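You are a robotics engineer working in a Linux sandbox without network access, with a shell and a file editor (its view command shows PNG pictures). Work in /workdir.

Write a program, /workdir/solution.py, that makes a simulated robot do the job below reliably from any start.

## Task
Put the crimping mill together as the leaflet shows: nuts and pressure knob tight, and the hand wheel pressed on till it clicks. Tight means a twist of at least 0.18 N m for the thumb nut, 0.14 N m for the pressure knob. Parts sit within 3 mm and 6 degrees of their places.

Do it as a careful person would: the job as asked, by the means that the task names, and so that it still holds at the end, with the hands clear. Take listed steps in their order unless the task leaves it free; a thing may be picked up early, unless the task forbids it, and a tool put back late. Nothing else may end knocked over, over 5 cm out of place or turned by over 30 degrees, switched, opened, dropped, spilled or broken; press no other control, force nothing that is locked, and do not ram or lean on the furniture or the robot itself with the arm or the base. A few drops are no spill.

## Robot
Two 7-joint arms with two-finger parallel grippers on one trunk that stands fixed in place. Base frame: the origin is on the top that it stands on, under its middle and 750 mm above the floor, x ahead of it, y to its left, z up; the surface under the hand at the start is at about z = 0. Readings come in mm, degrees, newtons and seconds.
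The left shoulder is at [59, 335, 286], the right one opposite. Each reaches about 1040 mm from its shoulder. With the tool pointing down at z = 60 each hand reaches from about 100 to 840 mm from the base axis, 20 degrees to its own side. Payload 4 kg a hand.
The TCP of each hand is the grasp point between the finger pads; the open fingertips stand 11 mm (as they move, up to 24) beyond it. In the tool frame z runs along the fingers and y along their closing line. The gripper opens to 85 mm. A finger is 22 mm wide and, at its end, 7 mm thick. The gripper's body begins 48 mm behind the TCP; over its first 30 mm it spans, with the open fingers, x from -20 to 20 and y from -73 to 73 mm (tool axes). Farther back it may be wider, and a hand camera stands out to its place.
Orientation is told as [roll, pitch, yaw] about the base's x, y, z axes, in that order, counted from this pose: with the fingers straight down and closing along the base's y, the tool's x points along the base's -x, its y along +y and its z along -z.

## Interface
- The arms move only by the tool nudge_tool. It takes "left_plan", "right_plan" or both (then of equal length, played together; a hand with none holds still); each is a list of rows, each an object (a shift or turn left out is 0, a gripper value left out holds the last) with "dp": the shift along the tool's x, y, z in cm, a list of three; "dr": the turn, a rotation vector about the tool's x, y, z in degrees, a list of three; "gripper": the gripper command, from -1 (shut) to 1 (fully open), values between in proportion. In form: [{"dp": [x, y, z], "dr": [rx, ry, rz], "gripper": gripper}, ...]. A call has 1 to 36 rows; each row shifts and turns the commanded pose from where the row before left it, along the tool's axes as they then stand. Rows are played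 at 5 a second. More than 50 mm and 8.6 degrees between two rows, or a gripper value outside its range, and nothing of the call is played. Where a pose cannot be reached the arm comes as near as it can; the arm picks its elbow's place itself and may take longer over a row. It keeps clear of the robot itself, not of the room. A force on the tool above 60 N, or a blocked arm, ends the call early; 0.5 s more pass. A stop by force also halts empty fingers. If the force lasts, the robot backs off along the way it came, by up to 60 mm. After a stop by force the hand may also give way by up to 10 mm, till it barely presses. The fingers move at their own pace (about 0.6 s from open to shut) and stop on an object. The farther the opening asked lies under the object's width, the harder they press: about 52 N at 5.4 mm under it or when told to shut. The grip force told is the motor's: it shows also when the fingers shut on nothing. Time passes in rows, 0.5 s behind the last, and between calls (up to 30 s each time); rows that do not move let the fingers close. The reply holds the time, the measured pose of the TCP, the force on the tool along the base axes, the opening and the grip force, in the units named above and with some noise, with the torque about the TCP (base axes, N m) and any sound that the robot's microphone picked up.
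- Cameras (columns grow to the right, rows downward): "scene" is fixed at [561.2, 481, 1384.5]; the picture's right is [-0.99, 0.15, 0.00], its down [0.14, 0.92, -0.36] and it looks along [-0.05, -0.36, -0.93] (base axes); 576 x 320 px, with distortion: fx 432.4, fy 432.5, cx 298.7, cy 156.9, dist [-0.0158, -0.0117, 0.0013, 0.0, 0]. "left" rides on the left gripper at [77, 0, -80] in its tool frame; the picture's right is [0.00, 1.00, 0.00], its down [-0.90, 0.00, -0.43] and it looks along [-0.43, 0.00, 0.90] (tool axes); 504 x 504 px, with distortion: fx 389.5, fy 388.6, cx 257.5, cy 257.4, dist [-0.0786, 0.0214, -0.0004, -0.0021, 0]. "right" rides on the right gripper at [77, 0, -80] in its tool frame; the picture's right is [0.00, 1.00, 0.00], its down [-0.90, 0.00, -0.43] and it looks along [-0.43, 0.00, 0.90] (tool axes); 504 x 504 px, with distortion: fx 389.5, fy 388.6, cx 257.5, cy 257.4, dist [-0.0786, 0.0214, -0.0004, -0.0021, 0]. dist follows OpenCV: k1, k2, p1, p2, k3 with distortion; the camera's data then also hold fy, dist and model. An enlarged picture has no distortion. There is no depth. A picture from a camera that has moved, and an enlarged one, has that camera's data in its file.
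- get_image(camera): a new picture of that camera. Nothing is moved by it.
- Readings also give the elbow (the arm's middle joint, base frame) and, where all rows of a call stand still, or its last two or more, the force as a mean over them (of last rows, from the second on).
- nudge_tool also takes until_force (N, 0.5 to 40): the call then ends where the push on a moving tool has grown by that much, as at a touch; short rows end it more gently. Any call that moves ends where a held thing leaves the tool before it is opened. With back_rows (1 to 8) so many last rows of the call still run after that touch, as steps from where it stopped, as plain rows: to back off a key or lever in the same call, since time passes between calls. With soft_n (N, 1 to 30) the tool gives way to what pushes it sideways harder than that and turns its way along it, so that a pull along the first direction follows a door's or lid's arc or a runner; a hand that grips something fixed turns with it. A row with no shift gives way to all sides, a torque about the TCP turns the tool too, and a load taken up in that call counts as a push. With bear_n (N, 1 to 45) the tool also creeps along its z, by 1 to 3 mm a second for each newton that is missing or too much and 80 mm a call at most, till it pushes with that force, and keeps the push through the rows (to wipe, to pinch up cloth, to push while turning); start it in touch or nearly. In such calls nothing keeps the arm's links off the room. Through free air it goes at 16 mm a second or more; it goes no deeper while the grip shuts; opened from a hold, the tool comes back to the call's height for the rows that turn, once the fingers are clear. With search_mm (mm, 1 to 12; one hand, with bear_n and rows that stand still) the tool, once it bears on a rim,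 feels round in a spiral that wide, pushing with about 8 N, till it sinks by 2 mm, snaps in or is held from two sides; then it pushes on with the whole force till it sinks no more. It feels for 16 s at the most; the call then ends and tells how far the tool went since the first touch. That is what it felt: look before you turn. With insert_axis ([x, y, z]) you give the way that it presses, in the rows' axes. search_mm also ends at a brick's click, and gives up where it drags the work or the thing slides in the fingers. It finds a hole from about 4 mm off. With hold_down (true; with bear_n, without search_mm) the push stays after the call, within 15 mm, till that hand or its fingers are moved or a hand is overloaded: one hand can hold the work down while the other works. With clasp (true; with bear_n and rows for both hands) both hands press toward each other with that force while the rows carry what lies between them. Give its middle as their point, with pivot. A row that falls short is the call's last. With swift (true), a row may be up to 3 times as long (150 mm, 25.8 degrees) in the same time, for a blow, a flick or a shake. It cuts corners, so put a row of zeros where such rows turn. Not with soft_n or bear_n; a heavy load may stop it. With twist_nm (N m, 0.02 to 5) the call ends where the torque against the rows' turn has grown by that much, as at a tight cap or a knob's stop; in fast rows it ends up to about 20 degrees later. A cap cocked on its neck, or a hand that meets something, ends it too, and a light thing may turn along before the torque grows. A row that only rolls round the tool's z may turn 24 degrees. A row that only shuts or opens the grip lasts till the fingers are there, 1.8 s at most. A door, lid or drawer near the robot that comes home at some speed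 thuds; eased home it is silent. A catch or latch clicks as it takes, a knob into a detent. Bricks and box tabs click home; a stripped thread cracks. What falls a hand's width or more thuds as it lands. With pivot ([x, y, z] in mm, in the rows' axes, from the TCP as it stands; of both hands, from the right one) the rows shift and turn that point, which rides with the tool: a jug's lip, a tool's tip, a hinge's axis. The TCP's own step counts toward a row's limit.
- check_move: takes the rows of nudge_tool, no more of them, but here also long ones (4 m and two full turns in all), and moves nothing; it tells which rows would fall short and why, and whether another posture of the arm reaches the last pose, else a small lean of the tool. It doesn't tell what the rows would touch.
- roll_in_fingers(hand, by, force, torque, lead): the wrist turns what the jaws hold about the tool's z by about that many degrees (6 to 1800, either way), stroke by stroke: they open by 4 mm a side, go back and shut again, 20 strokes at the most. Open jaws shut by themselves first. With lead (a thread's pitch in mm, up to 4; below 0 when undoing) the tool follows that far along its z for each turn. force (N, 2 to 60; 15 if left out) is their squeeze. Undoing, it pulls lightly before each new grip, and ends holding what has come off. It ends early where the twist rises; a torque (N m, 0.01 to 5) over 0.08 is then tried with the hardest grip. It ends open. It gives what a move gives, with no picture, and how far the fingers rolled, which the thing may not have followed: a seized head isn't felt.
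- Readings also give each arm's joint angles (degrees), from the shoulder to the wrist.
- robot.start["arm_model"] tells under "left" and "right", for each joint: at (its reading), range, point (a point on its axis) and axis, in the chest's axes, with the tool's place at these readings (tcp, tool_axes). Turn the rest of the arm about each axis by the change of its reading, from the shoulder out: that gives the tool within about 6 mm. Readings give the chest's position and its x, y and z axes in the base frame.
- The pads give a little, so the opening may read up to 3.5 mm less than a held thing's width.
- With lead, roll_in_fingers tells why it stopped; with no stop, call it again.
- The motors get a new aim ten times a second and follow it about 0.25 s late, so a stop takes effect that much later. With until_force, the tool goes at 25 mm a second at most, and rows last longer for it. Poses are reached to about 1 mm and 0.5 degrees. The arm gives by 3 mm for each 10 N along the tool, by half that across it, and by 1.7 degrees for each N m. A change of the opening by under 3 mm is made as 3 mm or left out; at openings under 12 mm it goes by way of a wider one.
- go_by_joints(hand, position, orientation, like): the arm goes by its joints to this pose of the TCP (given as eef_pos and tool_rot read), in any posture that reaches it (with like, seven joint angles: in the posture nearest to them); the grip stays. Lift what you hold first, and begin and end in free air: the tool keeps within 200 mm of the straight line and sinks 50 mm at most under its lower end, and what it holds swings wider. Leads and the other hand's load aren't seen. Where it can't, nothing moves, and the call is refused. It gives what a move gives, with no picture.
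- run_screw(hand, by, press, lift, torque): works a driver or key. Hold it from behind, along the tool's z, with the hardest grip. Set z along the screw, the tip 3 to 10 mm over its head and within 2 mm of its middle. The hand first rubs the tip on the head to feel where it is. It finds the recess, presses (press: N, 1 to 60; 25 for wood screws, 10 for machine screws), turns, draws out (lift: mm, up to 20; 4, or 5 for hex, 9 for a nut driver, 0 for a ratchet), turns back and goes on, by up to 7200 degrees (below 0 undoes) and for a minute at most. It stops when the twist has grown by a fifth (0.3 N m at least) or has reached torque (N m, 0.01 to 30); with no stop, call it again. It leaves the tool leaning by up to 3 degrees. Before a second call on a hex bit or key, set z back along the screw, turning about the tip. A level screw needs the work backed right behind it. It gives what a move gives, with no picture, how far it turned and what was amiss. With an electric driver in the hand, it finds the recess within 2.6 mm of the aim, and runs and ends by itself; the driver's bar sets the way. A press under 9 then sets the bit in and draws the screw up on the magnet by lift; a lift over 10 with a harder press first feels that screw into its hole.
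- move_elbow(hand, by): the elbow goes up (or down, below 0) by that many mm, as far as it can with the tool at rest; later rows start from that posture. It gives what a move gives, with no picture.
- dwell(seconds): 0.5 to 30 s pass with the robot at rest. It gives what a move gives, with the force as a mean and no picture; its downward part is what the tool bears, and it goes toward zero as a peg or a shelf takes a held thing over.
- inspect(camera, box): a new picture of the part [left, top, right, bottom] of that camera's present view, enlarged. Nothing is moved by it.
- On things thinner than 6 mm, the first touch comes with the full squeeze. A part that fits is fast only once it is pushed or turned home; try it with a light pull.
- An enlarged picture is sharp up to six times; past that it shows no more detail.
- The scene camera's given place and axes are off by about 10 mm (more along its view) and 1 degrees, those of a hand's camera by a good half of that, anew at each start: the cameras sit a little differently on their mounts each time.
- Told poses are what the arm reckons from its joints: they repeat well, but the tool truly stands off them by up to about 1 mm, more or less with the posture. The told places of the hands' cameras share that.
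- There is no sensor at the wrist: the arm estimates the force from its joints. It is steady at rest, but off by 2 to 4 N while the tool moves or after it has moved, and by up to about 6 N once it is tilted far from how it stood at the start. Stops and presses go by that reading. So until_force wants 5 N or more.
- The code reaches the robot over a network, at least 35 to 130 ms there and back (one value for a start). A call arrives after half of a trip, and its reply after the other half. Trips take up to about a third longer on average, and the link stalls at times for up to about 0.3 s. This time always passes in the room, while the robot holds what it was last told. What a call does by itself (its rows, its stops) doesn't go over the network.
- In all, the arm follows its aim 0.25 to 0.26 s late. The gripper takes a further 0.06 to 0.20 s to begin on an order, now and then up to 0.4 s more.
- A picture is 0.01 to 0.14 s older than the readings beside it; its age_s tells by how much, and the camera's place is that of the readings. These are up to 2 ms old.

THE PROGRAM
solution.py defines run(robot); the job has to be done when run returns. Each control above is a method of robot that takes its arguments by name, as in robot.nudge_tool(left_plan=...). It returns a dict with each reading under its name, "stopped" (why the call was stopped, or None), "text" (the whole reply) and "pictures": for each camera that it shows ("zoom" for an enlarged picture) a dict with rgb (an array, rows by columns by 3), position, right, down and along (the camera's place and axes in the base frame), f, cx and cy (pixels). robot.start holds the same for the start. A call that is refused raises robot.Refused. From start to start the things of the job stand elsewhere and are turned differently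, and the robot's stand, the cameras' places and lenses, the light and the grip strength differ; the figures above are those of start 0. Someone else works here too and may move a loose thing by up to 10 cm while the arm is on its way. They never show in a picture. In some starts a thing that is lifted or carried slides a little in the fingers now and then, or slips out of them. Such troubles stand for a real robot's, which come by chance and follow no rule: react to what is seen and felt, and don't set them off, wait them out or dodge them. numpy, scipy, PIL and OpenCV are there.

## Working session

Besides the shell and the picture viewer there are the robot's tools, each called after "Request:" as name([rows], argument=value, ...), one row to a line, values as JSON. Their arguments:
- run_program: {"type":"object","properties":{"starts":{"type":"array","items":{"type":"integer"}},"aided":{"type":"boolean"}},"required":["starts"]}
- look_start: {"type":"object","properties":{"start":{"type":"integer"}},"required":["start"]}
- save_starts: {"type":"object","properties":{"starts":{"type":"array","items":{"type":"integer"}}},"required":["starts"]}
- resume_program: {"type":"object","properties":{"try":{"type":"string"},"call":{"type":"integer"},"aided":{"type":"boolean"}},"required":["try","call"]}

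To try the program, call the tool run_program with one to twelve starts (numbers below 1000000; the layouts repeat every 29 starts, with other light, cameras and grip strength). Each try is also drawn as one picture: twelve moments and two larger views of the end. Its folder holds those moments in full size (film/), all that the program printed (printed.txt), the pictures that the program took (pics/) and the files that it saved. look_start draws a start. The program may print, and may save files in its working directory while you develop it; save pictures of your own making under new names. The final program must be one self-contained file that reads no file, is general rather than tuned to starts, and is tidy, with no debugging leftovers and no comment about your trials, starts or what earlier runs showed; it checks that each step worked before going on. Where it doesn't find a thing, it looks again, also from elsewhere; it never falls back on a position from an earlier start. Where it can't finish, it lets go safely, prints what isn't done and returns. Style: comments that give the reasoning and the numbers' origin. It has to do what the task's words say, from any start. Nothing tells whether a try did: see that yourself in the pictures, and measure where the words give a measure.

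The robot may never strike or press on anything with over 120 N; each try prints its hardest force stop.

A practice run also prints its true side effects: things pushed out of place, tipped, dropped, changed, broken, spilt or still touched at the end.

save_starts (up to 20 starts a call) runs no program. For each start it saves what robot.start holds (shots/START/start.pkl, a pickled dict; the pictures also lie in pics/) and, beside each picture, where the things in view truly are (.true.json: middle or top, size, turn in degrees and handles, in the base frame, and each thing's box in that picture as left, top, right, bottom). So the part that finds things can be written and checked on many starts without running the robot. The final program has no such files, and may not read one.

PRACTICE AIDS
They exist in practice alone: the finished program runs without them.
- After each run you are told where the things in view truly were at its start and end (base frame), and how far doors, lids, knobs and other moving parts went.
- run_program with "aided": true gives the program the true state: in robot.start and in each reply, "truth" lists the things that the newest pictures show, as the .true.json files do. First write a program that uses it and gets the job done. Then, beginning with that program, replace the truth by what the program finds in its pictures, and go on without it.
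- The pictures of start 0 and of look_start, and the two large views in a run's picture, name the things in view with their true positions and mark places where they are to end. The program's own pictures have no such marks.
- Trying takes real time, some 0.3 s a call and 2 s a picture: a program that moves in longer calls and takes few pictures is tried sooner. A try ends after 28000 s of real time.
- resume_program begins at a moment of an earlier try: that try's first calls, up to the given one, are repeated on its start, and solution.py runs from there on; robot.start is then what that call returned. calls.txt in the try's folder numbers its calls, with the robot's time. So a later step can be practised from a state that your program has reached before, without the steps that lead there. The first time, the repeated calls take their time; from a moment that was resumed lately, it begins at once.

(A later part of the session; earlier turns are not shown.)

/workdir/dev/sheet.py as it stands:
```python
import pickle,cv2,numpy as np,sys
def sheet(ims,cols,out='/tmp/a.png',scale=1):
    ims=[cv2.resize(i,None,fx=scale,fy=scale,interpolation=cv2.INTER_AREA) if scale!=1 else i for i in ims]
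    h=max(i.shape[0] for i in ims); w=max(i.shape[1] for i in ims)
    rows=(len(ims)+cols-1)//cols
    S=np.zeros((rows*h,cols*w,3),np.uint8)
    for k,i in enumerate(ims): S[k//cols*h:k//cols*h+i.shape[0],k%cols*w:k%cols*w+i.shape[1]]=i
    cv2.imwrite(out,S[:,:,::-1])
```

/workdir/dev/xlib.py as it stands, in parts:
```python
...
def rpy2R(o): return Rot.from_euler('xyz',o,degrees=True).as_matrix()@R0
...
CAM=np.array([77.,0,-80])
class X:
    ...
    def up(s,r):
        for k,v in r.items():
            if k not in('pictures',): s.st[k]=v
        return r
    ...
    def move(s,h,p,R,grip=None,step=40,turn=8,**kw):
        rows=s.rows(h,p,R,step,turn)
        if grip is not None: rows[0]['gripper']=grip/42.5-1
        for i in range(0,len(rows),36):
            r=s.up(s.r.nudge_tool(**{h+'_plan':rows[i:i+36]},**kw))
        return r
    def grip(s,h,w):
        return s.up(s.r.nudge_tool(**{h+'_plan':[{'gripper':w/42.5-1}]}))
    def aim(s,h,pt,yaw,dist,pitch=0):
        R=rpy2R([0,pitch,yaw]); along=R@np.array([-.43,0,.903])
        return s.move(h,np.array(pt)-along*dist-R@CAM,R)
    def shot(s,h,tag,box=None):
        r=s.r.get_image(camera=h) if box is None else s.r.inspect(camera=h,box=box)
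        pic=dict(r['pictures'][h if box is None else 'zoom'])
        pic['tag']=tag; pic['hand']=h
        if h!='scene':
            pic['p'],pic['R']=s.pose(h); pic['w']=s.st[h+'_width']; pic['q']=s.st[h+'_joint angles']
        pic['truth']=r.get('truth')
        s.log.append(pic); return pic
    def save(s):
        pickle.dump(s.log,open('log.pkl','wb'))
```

```bash
cd /workdir/dev; cat > m0_geom.py <<'EOF'
import itertools

import cv2
import numpy as np
from scipy.optimize import least_squares
from scipy.spatial.transform import Rotation

# ---------------------------------------------------------------- poses (4x4, mm, degrees)
EX, EY, EZ = np.eye(3)


def turn(axis, degrees):
    """The pose that turns about an axis through the origin."""
    pose = np.eye(4)
    pose[:3, :3] = Rotation.from_rotvec(unit(axis) * np.radians(degrees)).as_matrix()
    return pose


def shift(*xyz):
    pose = np.eye(4)
    pose[:3, 3] = np.ravel(xyz)
    return pose


def inverse(pose):
    back = np.eye(4)
    back[:3, :3] = pose[:3, :3].T
    back[:3, 3] = -pose[:3, :3].T @ pose[:3, 3]
    return back


def carry(pose, points):
    return np.asarray(points, float) @ pose[:3, :3].T + pose[:3, 3]


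def unit(v):
    v = np.asarray(v, float)
    return v / (np.linalg.norm(v, axis=-1, keepdims=True) + 1e-12)


def small_move(twist):
    """The pose for six numbers: a shift in mm and a rotation vector in degrees."""
    pose = shift(twist[:3])
    pose[:3, :3] = Rotation.from_rotvec(np.radians(twist[3:])).as_matrix()
    return pose


def twist_of(pose):
    return np.r_[pose[:3, 3], Rotation.from_matrix(pose[:3, :3]).as_rotvec(degrees=True)]


def apart(a, b):
    """How far two poses lie apart: (mm, degrees)."""
    twist = twist_of(inverse(a) @ b)
    return np.linalg.norm(twist[:3]), np.linalg.norm(twist[3:])


def angle_between(a, b):
    return np.degrees(np.arccos(np.clip(unit(a) @ unit(b), -1, 1)))


def heading(v):
    return np.degrees(np.arctan2(v[1], v[0]))


def wrap(degrees):
    return (degrees + 180) % 360 - 180


def swing(a, b):
    """The least turn that lays direction a on direction b."""
    axis = np.cross(unit(a), unit(b))
    if np.linalg.norm(axis) < 1e-9:
        axis = np.cross(a, EX if abs(unit(a)[0]) < 0.9 else EY)
    return turn(axis, angle_between(a, b))


def turned_about(pose, rotation, point):
    return shift(point) @ rotation @ shift(-np.asarray(point)) @ pose


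# ---------------------------------------------------------------- shapes
class Shape:
    """A thing as the program knows it: edges to match in pictures, and boxes and rods that hide and block."""

    def __init__(self, spacing=2.0):
        self.spacing = spacing
        self.points, self.tangents = np.zeros((0, 3)), np.zeros((0, 3))
        self.boxes, self.rods, self.outlined = [], [], []

    def line(self, a, b):
        a, b = np.array(a, float), np.array(b, float)
        count = max(1, int(np.linalg.norm(b - a) / self.spacing))
        at = (np.arange(count)[:, None] + 0.5) / count
        self.points = np.vstack([self.points, a + (b - a) * at])
        self.tangents = np.vstack([self.tangents, np.tile(unit(b - a), (count, 1))])

    def loop(self, corners):
        for a, b in zip(corners, corners[1:] + corners[:1]):
            self.line(a, b)

    def rectangle(self, x0, x1, y0, y1, z):
        self.loop([(x0, y0, z), (x1, y0, z), (x1, y1, z), (x0, y1, z)])

    def arc(self, centre, axis, radius, first=0, last=360, least=0):
        """Part of a circle round a coordinate axis (0, 1 or 2); angles count from the next axis."""
        u, v = np.eye(3)[(axis + 1) % 3], np.eye(3)[(axis + 2) % 3]
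        count = max(least, 4, int(np.radians(last - first) * radius / self.spacing))
        at = np.radians(first + (last - first) * (np.arange(count)[:, None] + 0.5) / count)
        self.points = np.vstack([self.points, centre + radius * (np.cos(at) * u + np.sin(at) * v)])
        self.tangents = np.vstack([self.tangents, np.cos(at) * v - np.sin(at) * u])

    def box(self, x0, x1, y0, y1, z0, z1, edges=True):
        low, high = np.minimum((x0, y0, z0), (x1, y1, z1)), np.maximum((x0, y0, z0), (x1, y1, z1))
        self.boxes.append((shift((low + high) / 2), (high - low) / 2))
        if edges:
            self.rectangle(x0, x1, y0, y1, z0)
            self.rectangle(x0, x1, y0, y1, z1)
            for x, y in itertools.product((x0, x1), (y0, y1)):
                self.line((x, y, z0), (x, y, z1))

    def rod(self, centre, axis, first, last, radius, rims=(1, 1), outline=True):
        """A cylinder along a coordinate axis, from centre + first to centre + last."""
        along = np.eye(3)[axis]
        entry = (shift(centre + along * (first + last) / 2) @ swing(EZ, along), radius, abs(last - first) / 2)
        self.rods.append(entry)
        if outline:
            self.outlined.append(entry)
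        for end, wanted in zip((first, last), rims):
            if wanted:
                self.arc(centre + along * end, axis, radius)

    def edges_from(self, eye):
        """The edge points and their tangents, with the outlines that the rods have from this eye."""
        points, tangents = [self.points], [self.tangents]
        for pose, radius, half in self.outlined:
            local = carry(inverse(pose), eye)
            reach = np.hypot(*local[:2])
            if reach > 1.5 * radius:
                count = max(2, int(2 * half / self.spacing))
                z = ((np.arange(count) + 0.5) / count * 2 - 1) * half
                for side in (-1, 1):
                    at = np.arctan2(local[1], local[0]) + side * np.arccos(radius / reach)
                    points.append(carry(pose, np.c_[np.tile(radius * np.array([np.cos(at), np.sin(at)]), (count, 1)), z]))
                    tangents.append(np.tile(pose[:3, 2], (count, 1)))
        return np.vstack(points), np.vstack(tangents)

    def hides(self, eye, points, margin):
        """Which points lie behind the shape, grown by the margin; all in the shape's own axes."""
        hidden = np.zeros(len(points), bool)
        with np.errstate(divide="ignore", invalid="ignore"):
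            for pose, half in self.boxes:
                start, ray = carry(inverse(pose), eye), (points - eye) @ pose[:3, :3]
                t0, t1 = (-half - margin - start) / ray, (half + margin - start) / ray
                enter, leave = np.minimum(t0, t1).max(1), np.maximum(t0, t1).min(1)
                hidden |= (enter < leave) & (enter < 1) & (leave > 0)
            for pose, radius, half in self.rods:
                start, ray = carry(inverse(pose), eye), (points - eye) @ pose[:3, :3]
                a, b = (ray[:, :2] ** 2).sum(1), ray[:, :2] @ start[:2]
                root = np.sqrt(b * b - a * (start[:2] @ start[:2] - (radius + margin) ** 2))
                t0, t1 = (-half - margin - start[2]) / ray[:, 2], (half + margin - start[2]) / ray[:, 2]
                enter = np.maximum((-b - root) / a, np.minimum(t0, t1))
                leave = np.minimum((-b + root) / a, np.maximum(t0, t1))
                hidden |= (enter < leave) & (enter < 1) & (leave > 0)
        return hidden

    def distance(self, points):
        """The distance of each point (own axes) from the shape; below 0 inside."""
        least = np.full(len(points), np.inf)
        parts = [np.abs(carry(inverse(pose), points)) - half for pose, half in self.boxes]
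        for pose, radius, half in self.rods:
            local = carry(inverse(pose), points)
            parts.append(np.c_[np.hypot(local[:, 0], local[:, 1]) - radius, np.abs(local[:, 2]) - half])
        for beyond in parts:
            least = np.minimum(least, np.linalg.norm(np.maximum(beyond, 0), axis=1) + np.minimum(beyond.max(1), 0))
        return least


EOF
cat > m2_fit.py <<'EOF'
# ---------------------------------------------------------------- matching shapes to pictures
class View:
    """An undistorted picture, the pose of its camera (x right, y down, z along) and what blocks its sight."""

    def __init__(self, rgb, focal, centre, camera, blockers=()):
        self.rgb, self.focal, self.centre = rgb, focal, np.array(centre, float)
        self.camera, self.blockers = camera, list(blockers)
        self.size = np.array(rgb.shape[1::-1])
        # The root lifts the edges within black parts to the strength of those within pale ones.
        self.levels = [cv2.GaussianBlur(16 * np.sqrt(rgb.astype(np.float32) + 10), (0, 0), 0.9)]

    def level(self, n):
        while len(self.levels) <= n:
            self.levels.append(cv2.GaussianBlur(self.levels[-1], (0, 0), 0.8 * 2 ** (len(self.levels) - 1) * 1.7))
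        return self.levels[n]

    def project(self, points):
        local = carry(inverse(self.camera), points)
        return self.focal * local[..., :2] / np.maximum(local[..., 2:], 1.0) + self.centre

    def ray(self, pixels):
        pixels = np.asarray(pixels, float)
        local = np.concatenate([(pixels - self.centre) / self.focal, np.ones(pixels.shape[:-1] + (1,))], -1)
        return local @ self.camera[:3, :3].T

    def on_plane(self, pixels, height):
        ray, eye = self.ray(pixels), self.camera[:3, 3]
        return eye + ray * (height - eye[2]) / np.minimum(ray[..., 2:], -1e-3)

    def scale_at(self, point):
        """Pixels for each mm at this point."""
        return self.focal / max(carry(inverse(self.camera), point)[2], 1.0)

    def shows(self, points, others=(), border=4):
        pixels = self.project(points)
        seen = ((pixels > border) & (pixels < self.size - border)).all(1)
        for shape, pose in [*self.blockers, *others]:
            back = inverse(pose)
            seen[seen] = ~shape.hides(carry(back, self.camera[:3, 3]), carry(back, points[seen]), 0.4)
        return seen

    def edges_of(self, shape, pose, others=()):
        """The shape's edge points that this view shows (own axes) and the edges' normals in the picture."""
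        eye = carry(inverse(pose), self.camera[:3, 3])
        points, tangents = shape.edges_from(eye)
        seen = ~shape.hides(eye, points, -0.15) & (np.abs((unit(points - eye) * tangents).sum(1)) < 0.97)
        seen[seen] = self.shows(carry(pose, points[seen]), others)
        points, tangents = points[seen], tangents[seen]
        along = unit(self.project(carry(pose, points + 0.1 * tangents)) - self.project(carry(pose, points)))
        return points, np.c_[-along[:, 1], along[:, 0]]

    def steps_across(self, pixels, normals, reach):
        """The four strongest steps in colour within reach px across each edge point: (offsets, strengths)."""
        level = int(np.clip(np.log2(reach / 6), 0, 3))
        stride, count = 2.0 ** level, int(np.ceil(reach / 2 ** level)) + 2
        offsets = np.arange(-count, count + 1) * stride
        line = pixels[:, None] + offsets[None, :, None] * normals[:, None]
        along = np.c_[normals[:, 1], -normals[:, 0]][:, None] * stride
        profile = sum(cv2.remap(self.level(level), (line + k * along).astype(np.float32), None, cv2.INTER_LINEAR,
                                borderMode=cv2.BORDER_REPLICATE) for k in (-1.5, 0, 1.5)) / 3
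        slope = np.linalg.norm(profile[:, 2:] - profile[:, :-2], axis=2) / 2
        before, here, after = slope[:, :-2], slope[:, 1:-1], slope[:, 2:]
        strength = np.where((here >= before) & (here > after), here, 0)
        place = offsets[2:-2] + stride * np.clip((after - before) / (2 * (2 * here - before - after) + 1e-6), -1, 1)
        best = np.argsort(-strength, axis=1)[:, :4]
        return np.take_along_axis(place, best, 1), np.take_along_axis(strength, best, 1)


FAINT, PLAIN = 1.2, 6.0     # slopes of the lifted picture: what grain gives, and what a plain edge gives at least


class Fit:
    """A pose that was matched; support is the share of the edges in view that lie on a step in colour."""

    def __init__(self, pose, support, count, information):
        self.pose, self.support, self.count, self.information = pose, support, count, information


def fit_edges(shape, pose, views, reach, spread, others=(), expected=None):
    """Moves the shape till its edges lie on the pictures' edges, from within reach mm.

    spread is how far the pose may well lie from the expected one: mm and degrees, in that pose's axes,
    or a 6 x 6 information matrix.
    """
    expected = pose if expected is None else expected
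    prior = spread if np.ndim(spread) == 2 else np.diag(1 / np.square(np.array(spread, float)))
    scales = [view.scale_at(pose[:3, 3]) for view in views]
    reaches = [reach]
    while reaches[-1] * max(scales) > 3:
        reaches.append(reaches[-1] / 2)
    information, agreeing, count = prior * 0, 0.0, 0
    for reach in reaches + reaches[-1:]:
        found = []
        for view, scale in zip(views, scales):
            points, normals = view.edges_of(shape, pose, others)
            if len(points):
                pixels, window = view.project(carry(pose, points)), max(reach * scale, 2.5)
                found.append((view, points, normals, pixels, window, *view.steps_across(pixels, normals, window)))
        if not found:
            return Fit(pose, 0.0, 0, information)
        for _ in range(3):
            information, pull, agreeing, count = np.zeros((6, 6)), np.zeros(6), 0.0, 0
            for view, points, normals, pixels, window, places, strengths in found:
                to_camera = inverse(view.camera) @ pose
                local = carry(to_camera, points)
                now = view.focal * local[:, :2] / local[:, 2:] + view.centre
                misses = places - ((now - pixels) * normals).sum(1)[:, None]
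                # Steps beyond the plain strength count a little more, so that an outline wins over its shadow.
                sure = np.clip((strengths - FAINT) / (PLAIN - FAINT), 0, 1)
                liking = sure * np.maximum(strengths / PLAIN, 1) ** 0.3 * np.exp(-2 * (misses / window) ** 2)
                pick = np.arange(len(points)), liking.argmax(1)
                miss = misses[pick]
                weight = sure[pick] / (1 + (miss / (0.3 * window)) ** 2) ** 2
                # Neighbouring points share their errors, so each counts as if it were 0.5 windows off.
                weight /= (0.5 * window) ** 2
                push = np.c_[normals, -(normals * local[:, :2]).sum(1) / local[:, 2]] * view.focal / local[:, 2:]
                push = push @ to_camera[:3, :3]
                slopes = np.c_[push, np.cross(points, push) * np.pi / 180]
                information += slopes.T @ (slopes * weight[:, None])
                pull += slopes.T @ (weight * miss)
                allowed = max(1.2, 0.2 * view.focal / local[:, 2].mean())
                agreeing += (np.sqrt(sure) * (np.abs(misses) < allowed)).max(1).sum()
                count += len(points)
            step = np.linalg.solve(information + prior, pull - prior @ twist_of(inverse(expected) @ pose))
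            pose = pose @ small_move(step)
    return Fit(pose, agreeing / count, count, information)


EOF
cat > dv.py <<'EOF'
import pickle,sys,glob,time
import numpy as np, cv2
from sheet import sheet
np.set_printoptions(precision=2,suppress=True,linewidth=170)
def load(*names):
    for n in names:
        exec(compile(open(f'/workdir/dev/{n}.py').read(),n+'.py','exec'),globals())
def cam_of(p):
    C=np.eye(4); M=np.array([p['right'],p['down'],p['along']]).T
    U,_,V=np.linalg.svd(M); C[:3,:3]=U@V; C[:3,3]=p['position']; return C
def overlay(view,items,scale=1,others=()):
    im=cv2.resize(view.rgb,None,fx=scale,fy=scale,interpolation=cv2.INTER_CUBIC) if scale!=1 else view.rgb.copy()
    im=np.ascontiguousarray(im)
    for k,(sh,T) in enumerate(items):
        pts,_=view.edges_of(sh,T,others)
        for u in view.project(carry(T,pts)):
            u=(u+.5)*scale-.5
            cv2.circle(im,(int(round(u[0]*16)),int(round(u[1]*16))),14,[(0,255,0),(0,80,255),(255,255,0),(255,0,255)][k%4],-1,cv2.LINE_AA,4)
    return im
EOF
cat > pm.py <<'EOF'
from dv import *
import dv
load('m0_geom','m2_fit'); globals().update(vars(dv))
def frame(d):
    s=Shape(2.5)
    s.box(-d['W'],d['W'],-d['D'],d['D'],0,d['t'])
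    for sx in(-1,1):
        for sy in(-1,1):
            s.rectangle(sx*(d['sx']-d['sw']),sx*(d['sx']+d['sw']),sy*(d['sy']-d['sl']),sy*(d['sy']+d['sl']),d['t'])
            x0,x1,y0,y1=sx*d['px0'],sx*d['px1'],sy*d['py0'],sy*d['py1']; h=d['ph']; c=d['ch']
            s.box(x0,x1,y0,y1,d['t'],h-c,edges=False)
            s.box(x0+sx*d['cx'],x1-sx*d['cx'],y0+sy*d['cy'],y1,d['t'],h,edges=False)
            for x in(x0,x1):
                s.line((x,y0,d['sill']),(x,y0,h-c)); s.line((x,y1,d['t']),(x,y1,h-c)); s.line((x,y0,h-c),(x,y1,h-c))
            s.line((x0,y0,h-c),(x1,y0,h-c))
            s.rectangle(x0+sx*d['cx'],x1-sx*d['cx'],y0+sy*d['cy'],y1,h)
        s.box(sx*d['px0'],sx*d['px1'],-d['py0'],d['py0'],d['t'],d['sill'],edges=False)
        for x in (d['px0'],d['px1']): s.line((sx*x,-d['py0'],d['sill']),(sx*x,d['py0'],d['sill']))
        c=np.array([sx*d['ux'],-sx*d['uy'],0])
        s.rod(c,2,d['ph'],d['uh']-1,d['ur'],rims=(0,0)); s.arc(c+[0,0,d['uh']],2,d['ur2'],least=10)
    return s
FR=dict(W=75,D=80,t=10,sx=36,sw=3.5,sy=52,sl=18,px0=54,px1=66,py0=10.5,py1=28,ph=92,ch=2,cx=1.5,cy=1.5,sill=22,ux=60,uy=20,uh=110,ur=3,ur2=2.2)
EOF
cat > t.py <<'EOF'
from pm import *
L=pickle.load(open('../runs/007_start3/log.pkl','rb'))
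V=[View(p['rgb'],p['f'],(p['cx'],p['cy']),cam_of(p)) for p in L if p['tag']=='frame' and 'dist' not in p]
S=frame(FR)
ims=[]
for k in range(0,28,4):
    T=shift(544,-120,0)@turn(EZ,-112); t=time.time()
    f=fit_edges(S,T,V[k:k+4],10,[20,20,20,2,2,5]); print(twist_of(inverse(T)@f.pose),f.support,f.count,time.time()-t)
    if k in(4,): ims+=[overlay(v,[(S,f.pose)],1.4) for v in V[k:k+4]]
sheet(ims,2)
EOF
python3 t.py
```

```text
[-1.53 -2.44 -4.03 -0.48 -0.26 -0.27] 0.53607106 944 0.13889241218566895
[-3.19 -1.77 -2.77 -0.82  0.7  -0.33] 0.5202547 1084 0.16419029235839844
[-2.24 -0.1  -4.27 -0.42  1.85 -0.4 ] 0.35772797 1002 0.14743304252624512
[-2.34  1.58 -3.87  0.24  0.61 -0.27] 0.5774739 1074 0.19124674797058105
[-0.72  1.89 -4.12  0.49  0.26 -0.27] 0.5117225 945 0.15540647506713867
[ 0.35  0.65 -5.14 -0.12  0.42 -0.09] 0.5615845 1086 0.19431567192077637
[ 1.14 -0.69 -4.05  0.1  -0.03 -0.19] 0.48220482 973 0.18308067321777344
```

View /tmp/a.png

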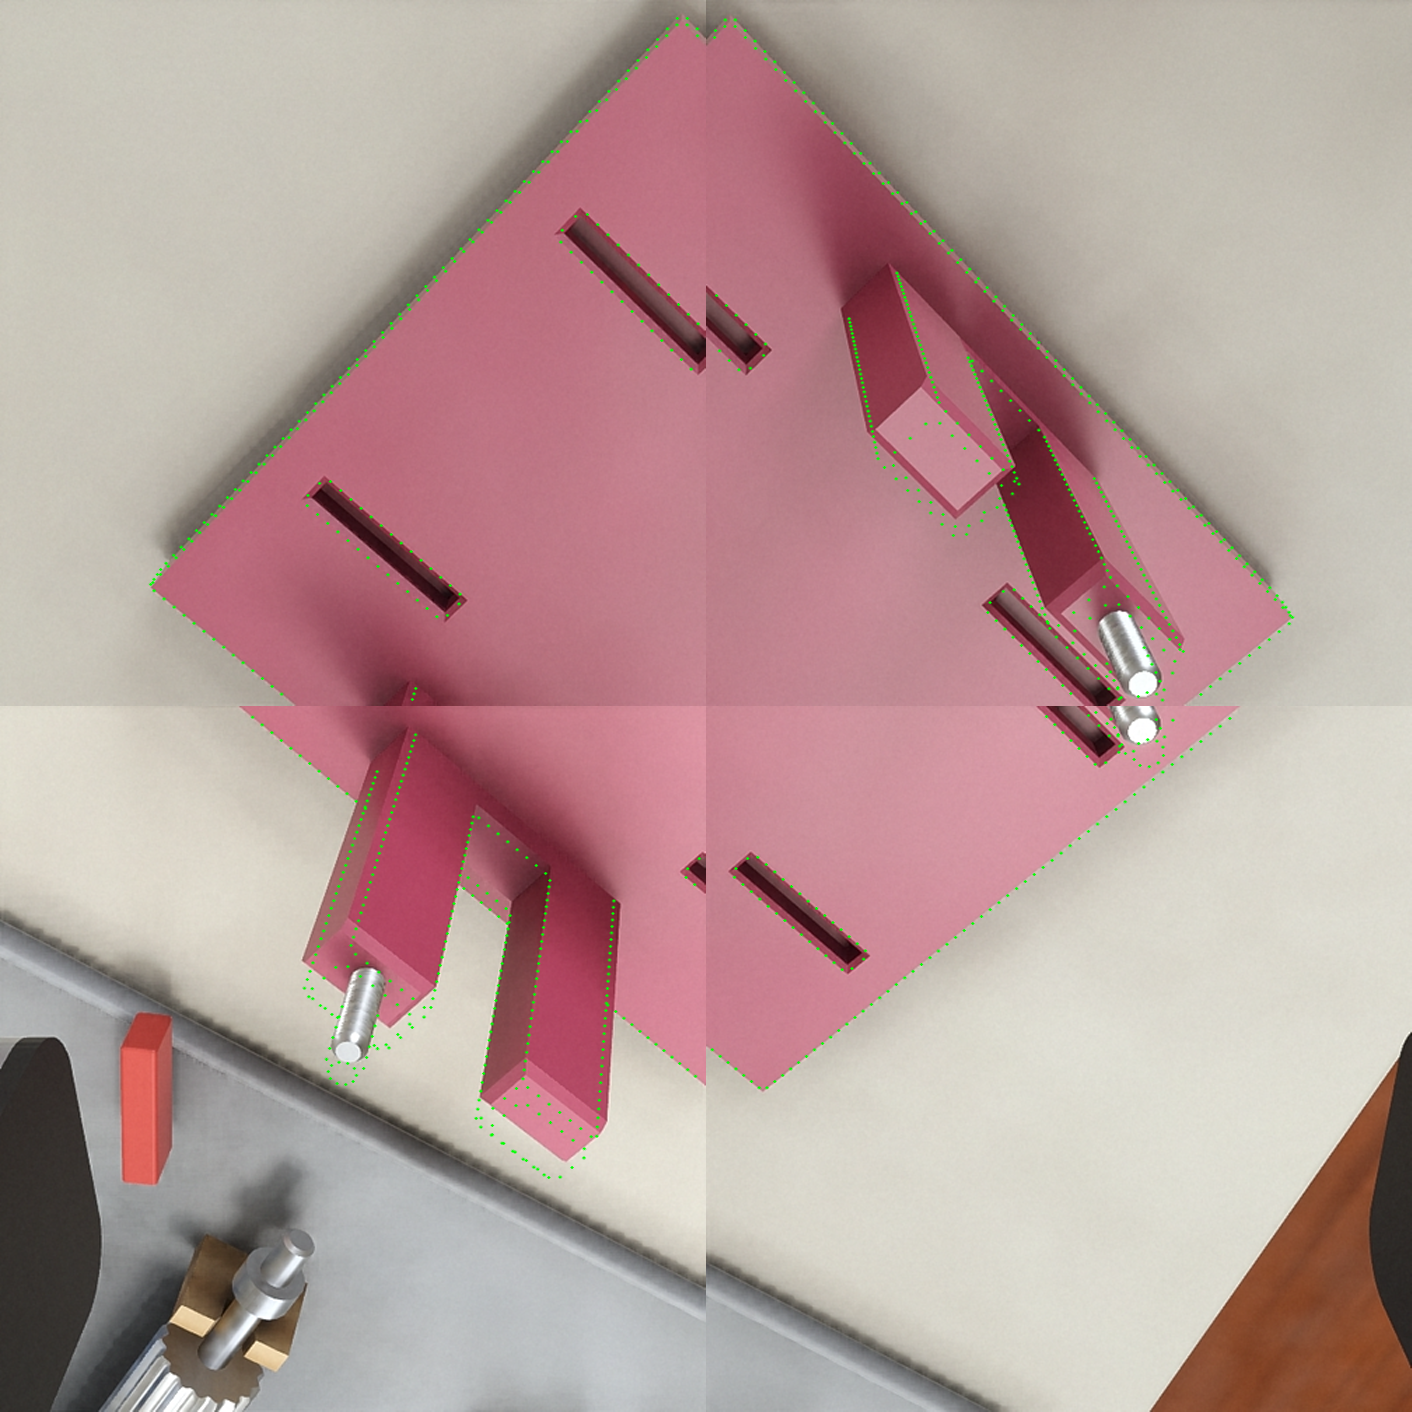

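```bash
cd /workdir/dev; cat > dims.py <<'EOF'
from pm import *
def mkview(p,off=0.0):
    return View(p['rgb'],p['f'],(p['cx']+off,p['cy']+off),cam_of(p))
def fitdims(fn,d,free,T,views,groups,mount=None,reaches=(4,3,2,2,1.2,1.2,.7,.7,.4,.4,.3),mprior=(5,5,5,.6,.6,.6),gprior=(.4,.4,.4,.05,.05,.05),tprior=(20,20,20,5,5,5),others=(),dprior=3):
    d=dict(d); d0=dict(d); ng=max(groups)+1; nf=len(free)
    x=np.zeros(nf+12+6*ng); 
    if mount is not None: x[nf+6:nf+12]=mount
    x0=x.copy()
    pri=np.r_[np.ones(nf)*dprior,tprior,mprior,np.tile(gprior,ng)]
    cams=[v.camera.copy() for v in views]
    def state(x):
        dd=dict(d0); dd.update({k:d0[k]+x[i] for i,k in enumerate(free)})
        return dd,T@small_move(x[nf:nf+6])
    def cam(x,k): return cams[k]@small_move(x[nf+6:nf+12])@small_move(x[nf+12+6*groups[k]:][:6])
    for reach in reaches:
        dd,TT=state(x); S=fn(dd); Sd=[fn({**dd,k:dd[k]+1e-4}) for k in free]
        J=[];M=[];St=[];Wn=[]
        for k,v in enumerate(views):
            v.camera=cam(x,k); eye=carry(inverse(TT),v.camera[:3,3])
            P,Tn=S.edges_from(eye)
            seen=~S.hides(eye,P,-.15)&(np.abs((unit(P-eye)*Tn).sum(1))<.97)&v.shows(carry(TT,P),others)
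            if seen.sum()<3: continue
            P,Tn=P[seen],Tn[seen]; u=v.project(carry(TT,P)); a=unit(v.project(carry(TT,P+.1*Tn))-u); n=np.c_[-a[:,1],a[:,0]]
            sc=v.scale_at(TT[:3,3]); win=max(2.,reach*sc)
            pl,st=v.steps_across(u,n,win)
            j=np.zeros((len(P),len(x)))
            for i,S2 in enumerate(Sd):
                P2=S2.edges_from(eye)[0]
                if len(P2)==len(seen): j[:,i]=((v.project(carry(TT,P2[seen]))-u)*n).sum(1)/1e-4
            for i in list(range(nf,nf+12))+list(range(nf+12+6*groups[k],nf+18+6*groups[k])):
                x2=x.copy(); x2[i]+=1e-4; v.camera=cam(x2,k)
                j[:,i]=((v.project(carry(state(x2)[1],P))-u)*n).sum(1)/1e-4
            v.camera=cam(x,k)
            J.append(j);M.append(pl);St.append(st);Wn.append(np.ones(len(P))*win)
        J=np.vstack(J);M=np.vstack(M);St=np.vstack(St);Wn=np.concatenate(Wn); dx=np.zeros(len(x))
        for it in range(4):
            mis=M-(J@dx)[:,None]; sure=np.clip((St-FAINT)/(PLAIN-FAINT),0,1)
            pk=np.arange(len(M)),(sure*np.maximum(St/PLAIN,1)**.3*np.exp(-2*(mis/Wn[:,None])**2)).argmax(1)
            w=sure[pk]/(1+(mis[pk]/(.3*Wn))**2)**2/(.5*Wn)**2
            H=J.T@(J*w[:,None])+np.diag(1/pri**2)
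            dx=dx+np.linalg.solve(H,J.T@(w*mis[pk])-(x+dx-x0)/pri**2)
        x+=dx
    dd,TT=state(x); sd=np.sqrt(np.diag(np.linalg.inv(H)))
    for k,v in enumerate(views): v.camera=cam(x,k)
    ok=(sure[pk]>.3)&(np.abs(mis[pk])<1.5)
    print(' '.join(f'{k}={dd[k]:.2f}'+('?' if sd[i]>.15 else '') for i,k in enumerate(free)))
    print('T',TT[:3,3],twist_of(TT)[3:],'mount',x[nf+6:nf+12],'sd',sd[nf+6:nf+12],'inl',ok.mean().round(2),'rms',mis[pk][ok].std().round(2),'grp',x[nf+12:].reshape(-1,6).std(0))
    return dd,TT,x[nf+6:nf+12]
EOF
cat > t.py <<'EOF'
from dims import *
import pm
L=pickle.load(open('../runs/007_start3/log.pkl','rb'))
for off in (0,-.5):
    V=[mkview(p,off) for p in L if p['tag']=='frame' and 'dist' not in p]
    d=dict(FR,ph=88,t=12,py1=29,sx=35)
    d,T,m=fitdims(frame,d,[k for k in FR if k not in('W',)],shift(544,-120,0)@turn(EZ,-112),V,[k//4 for k in range(28)],reaches=(8,6,4,3,2,2,1.2,1.2,.7,.7,.4,.4,.3))
sheet([overlay(v,[(frame(d),T)],1.4) for v in V[5:7]],2)
EOF
sed -i 's/Shape(2.5)/Shape(2.37)/' pm.py; python3 t.py
```

```text
D=80.03 t=11.90 sx=35.88 sw=2.25 sy=51.99 sl=17.06 px0=53.98 px1=66.01 py0=10.37 py1=30.01 ph=87.97 ch=2.06 cx=1.49 cy=1.60 sill=19.90 ux=59.73 uy=20.71 uh=112.88? ur=2.37 ur2=1.36
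T [ 544.1  -118.79   -5.9 ] [  -0.02    0.02 -112.33] mount [-1.81 -1.23  0.72 -0.49  0.21  0.16] sd [1.42 2.06 4.3  0.03 0.25 0.51] inl 0.85 rms 0.4 grp [0.07 0.06 0.2  0.01 0.02 0.01]
D=80.03 t=11.89 sx=35.88 sw=2.25 sy=51.99 sl=17.06 px0=53.98 px1=66.00 py0=10.37 py1=30.01 ph=87.96 ch=2.06 cx=1.49 cy=1.60 sill=19.91 ux=59.86 uy=20.49 uh=110.94? ur=2.58 ur2=0.81
T [ 544.1  -118.79   -5.74] [  -0.02    0.02 -112.33] mount [-1.82 -1.18  0.6  -0.48  0.19  0.16] sd [1.42 2.05 4.3  0.03 0.25 0.51] inl 0.85 rms 0.39 grp [0.07 0.06 0.2  0.01 0.02 0.01]
```

View /tmp/a.png

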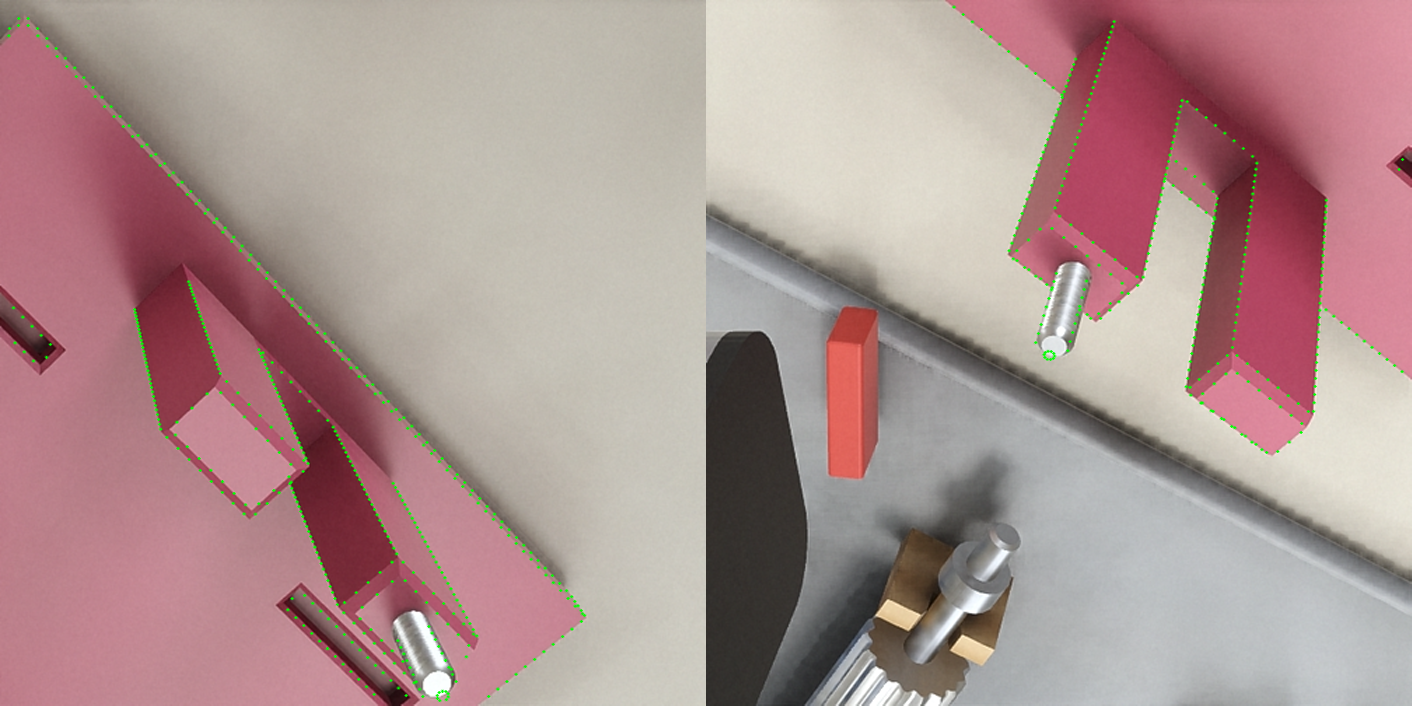

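```bash
cd /workdir; cat > /tmp/main.py <<'EOF'
def run(robot):
    x=X(robot); t=time.time()
    C=[544,-120,40]
    def frame(h,yaws):
        for yaw,pitch in yaws:
            r=x.aim(h,C,yaw,300,pitch)
            if r['stopped']: print(r['stopped'])
            for b in ([100,100,260,260],[250,100,410,260],[100,250,260,410],[250,250,410,410]): x.shot(h,'frame',b)
    def part(h,tag,c,b,views):
        for yaw,pitch,d in views:
            R=rpy2R([0,pitch,yaw]); along=R@np.array([-.43,0,.903]); p=np.array(c)-along*d-R@CAM
            x.move(h,[p[0],p[1],170],R)
            r=x.move(h,p,R)
            if r['stopped']: print(tag,r['stopped'])
            x.shot(h,tag,[257-b,257-b,257+b,257+b])
            x.move(h,[p[0],p[1],170],R)
    x.move('left',[450,400,300],rpy2R([0,0,90]))
    frame('right',((-30,25),(-60,-25),(-120,25),(-150,-20),(-200,25),(-250,-25)))
    x.move('right',[450,-520,200],rpy2R([0,0,-180]))
    x.move('right',[350,-560,110],rpy2R([0,0,-180]))
    for w in (85,56,34,19,8,0):
        x.grip('right',w); x.up(robot.dwell(seconds=.5)); print(w,x.st['right_width'],x.st['right_grip_force'])
        x.shot('right','finger'); x.shot('right','finger',[0,0,504,504])
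    x.grip('right',85)
    part('right','guide',[697,-446,10],50,((-31,-42,210),(-31-90,-42,210),(-31-45,-42,210)))
    part('right','lower',[496,-372,25],135,((168-360,25,290),))
    part('right','upper',[428,-369,25],125,((168-360,25,290),))
    R=rpy2R([0,25,168-360])
    for tag,c in (('lower',[496,-372,25]),('upper',[428,-369,25])):
        for s in(-62,68):
            q=np.array(c)+s*np.array([np.cos(np.radians(78)),np.sin(np.radians(78)),0])
            part('right',tag,q,55,((168-360,25,200),))
    x.move('right',[450,-450,300],rpy2R([0,0,-90]))
    frame('left',((30,25),(60,-25),(120,25),(180,-10),(230,25),(270,-25)))
    x.move('left',[600,200,250],rpy2R([0,0,180]))
    for tag,c,b,v in (('deliv',[633,140,25],100,((180,-35,260),(225,-35,260))),('nut',[625,302,13],35,((180,-45,230),(270,-45,230))),('knob',[575,320,20],55,((270,-45,230),(225,-40,230))),('wheel',[425,262,30],70,((270,-45,230),(225,-35,230),(180,25,230),(300,-30,230)))):
        part('left',tag,c,b,v)
    x.save()
EOF
cat dev/xlib.py /tmp/main.py > solution.py
```

```text
(no output)
```

Request:
run_program(starts=[3])

```text
start 3: the program ran to its end; ended at 151 s after 166 calls; force stops 0; side effects: none; picture: runs/009_start3/film.png
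truly, at the start (base frame, mm): mill frame middle [544.0, -120.0, 55.0], turned -112.0 degrees; low bearing middle [591.0, -352.0, 11.0], turned -83.0 degrees; low bearing middle [677.0, -401.0, 11.0], turned 3.0 degrees; middle bearing middle [374.0, -333.0, 14.0], turned -102.0 degrees; middle bearing middle [640.0, -351.0, 19.0], turned -86.0 degrees; top bearing middle [648.0, -520.0, 14.0], turned -4.0 degrees; top bearing middle [568.0, -435.0, 14.0], turned 99.0 degrees; lower roller middle [496.0, -372.0, 25.0], turned 168.0 degrees; upper roller middle [428.0, -369.0, 25.0], turned 168.0 degrees; pressure bar middle [490.0, 147.0, 18.0], turned 89.0 degrees; top yoke middle [415.0, 149.0, 18.0], turned 89.0 degrees; feed table middle [565.0, 141.0, 25.0], turned 89.0 degrees; delivery table middle [633.0, 140.0, 25.0], turned 89.0 degrees; paper guide middle [697.0, -446.0, 10.0], turned -31.0 degrees; paper guide middle [471.0, -267.0, 15.0], turned -165.0 degrees; thumb nut middle [625.0, 302.0, 13.0], turned -153.0 degrees
truly, at the end (base frame, mm): mill frame middle [544.0, -120.0, 55.0], turned -112.0 degrees; low bearing middle [591.0, -352.0, 11.0], turned -83.0 degrees; low bearing middle [677.0, -401.0, 11.0], turned 3.0 degrees; middle bearing middle [374.0, -333.0, 14.0], turned -102.0 degrees; middle bearing middle [640.0, -351.0, 19.0], turned -86.0 degrees; top bearing middle [648.0, -520.0, 14.0], turned -4.0 degrees; top bearing middle [568.0, -435.0, 14.0], turned 99.0 degrees; lower roller middle [496.0, -372.0, 25.0], turned 168.0 degrees; upper roller middle [428.0, -369.0, 25.0], turned 168.0 degrees; pressure bar middle [490.0, 147.0, 18.0], turned 89.0 degrees; top yoke middle [415.0, 149.0, 18.0], turned 89.0 degrees; feed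 table middle [565.0, 141.0, 25.0], turned 89.0 degrees; delivery table middle [633.0, 140.0, 25.0], turned 89.0 degrees; paper guide middle [697.0, -446.0, 10.0], turned -31.0 degrees; paper guide middle [471.0, -267.0, 15.0], turned -165.0 degrees; thumb nut middle [625.0, 302.0, 13.0], turned -153.0 degrees
85 85.3 0.1
56 56.5 0.1
34 34.0 0.1
19 19.1 0.1
8 8.4 0.2
0 0.0 40.9
```

```bash
cd /workdir/dev; python3 -c "
from sheet import *
L=pickle.load(open('../runs/009_start3/log.pkl','rb'))
g=lambda t:[p['rgb'] for p in L if p['tag']==t]
f=g('finger')
for p in L:
    if p['tag']=='finger' and 'dist' not in p: print(p['f'],p['cx'],p['cy'],p['rgb'].shape); break
sheet([f[1],f[5],f[7],f[11],g('guide')[0],g('guide')[1],g('lower')[1],g('lower')[2],g('upper')[2],g('deliv')[0],g('nut')[0],g('knob')[0],g('wheel')[0],g('wheel')[1],g('wheel')[2],g('lower')[0]],4,scale=.75)
"
```

```text
366.5 256.0 257.1 (504, 504, 3)
```

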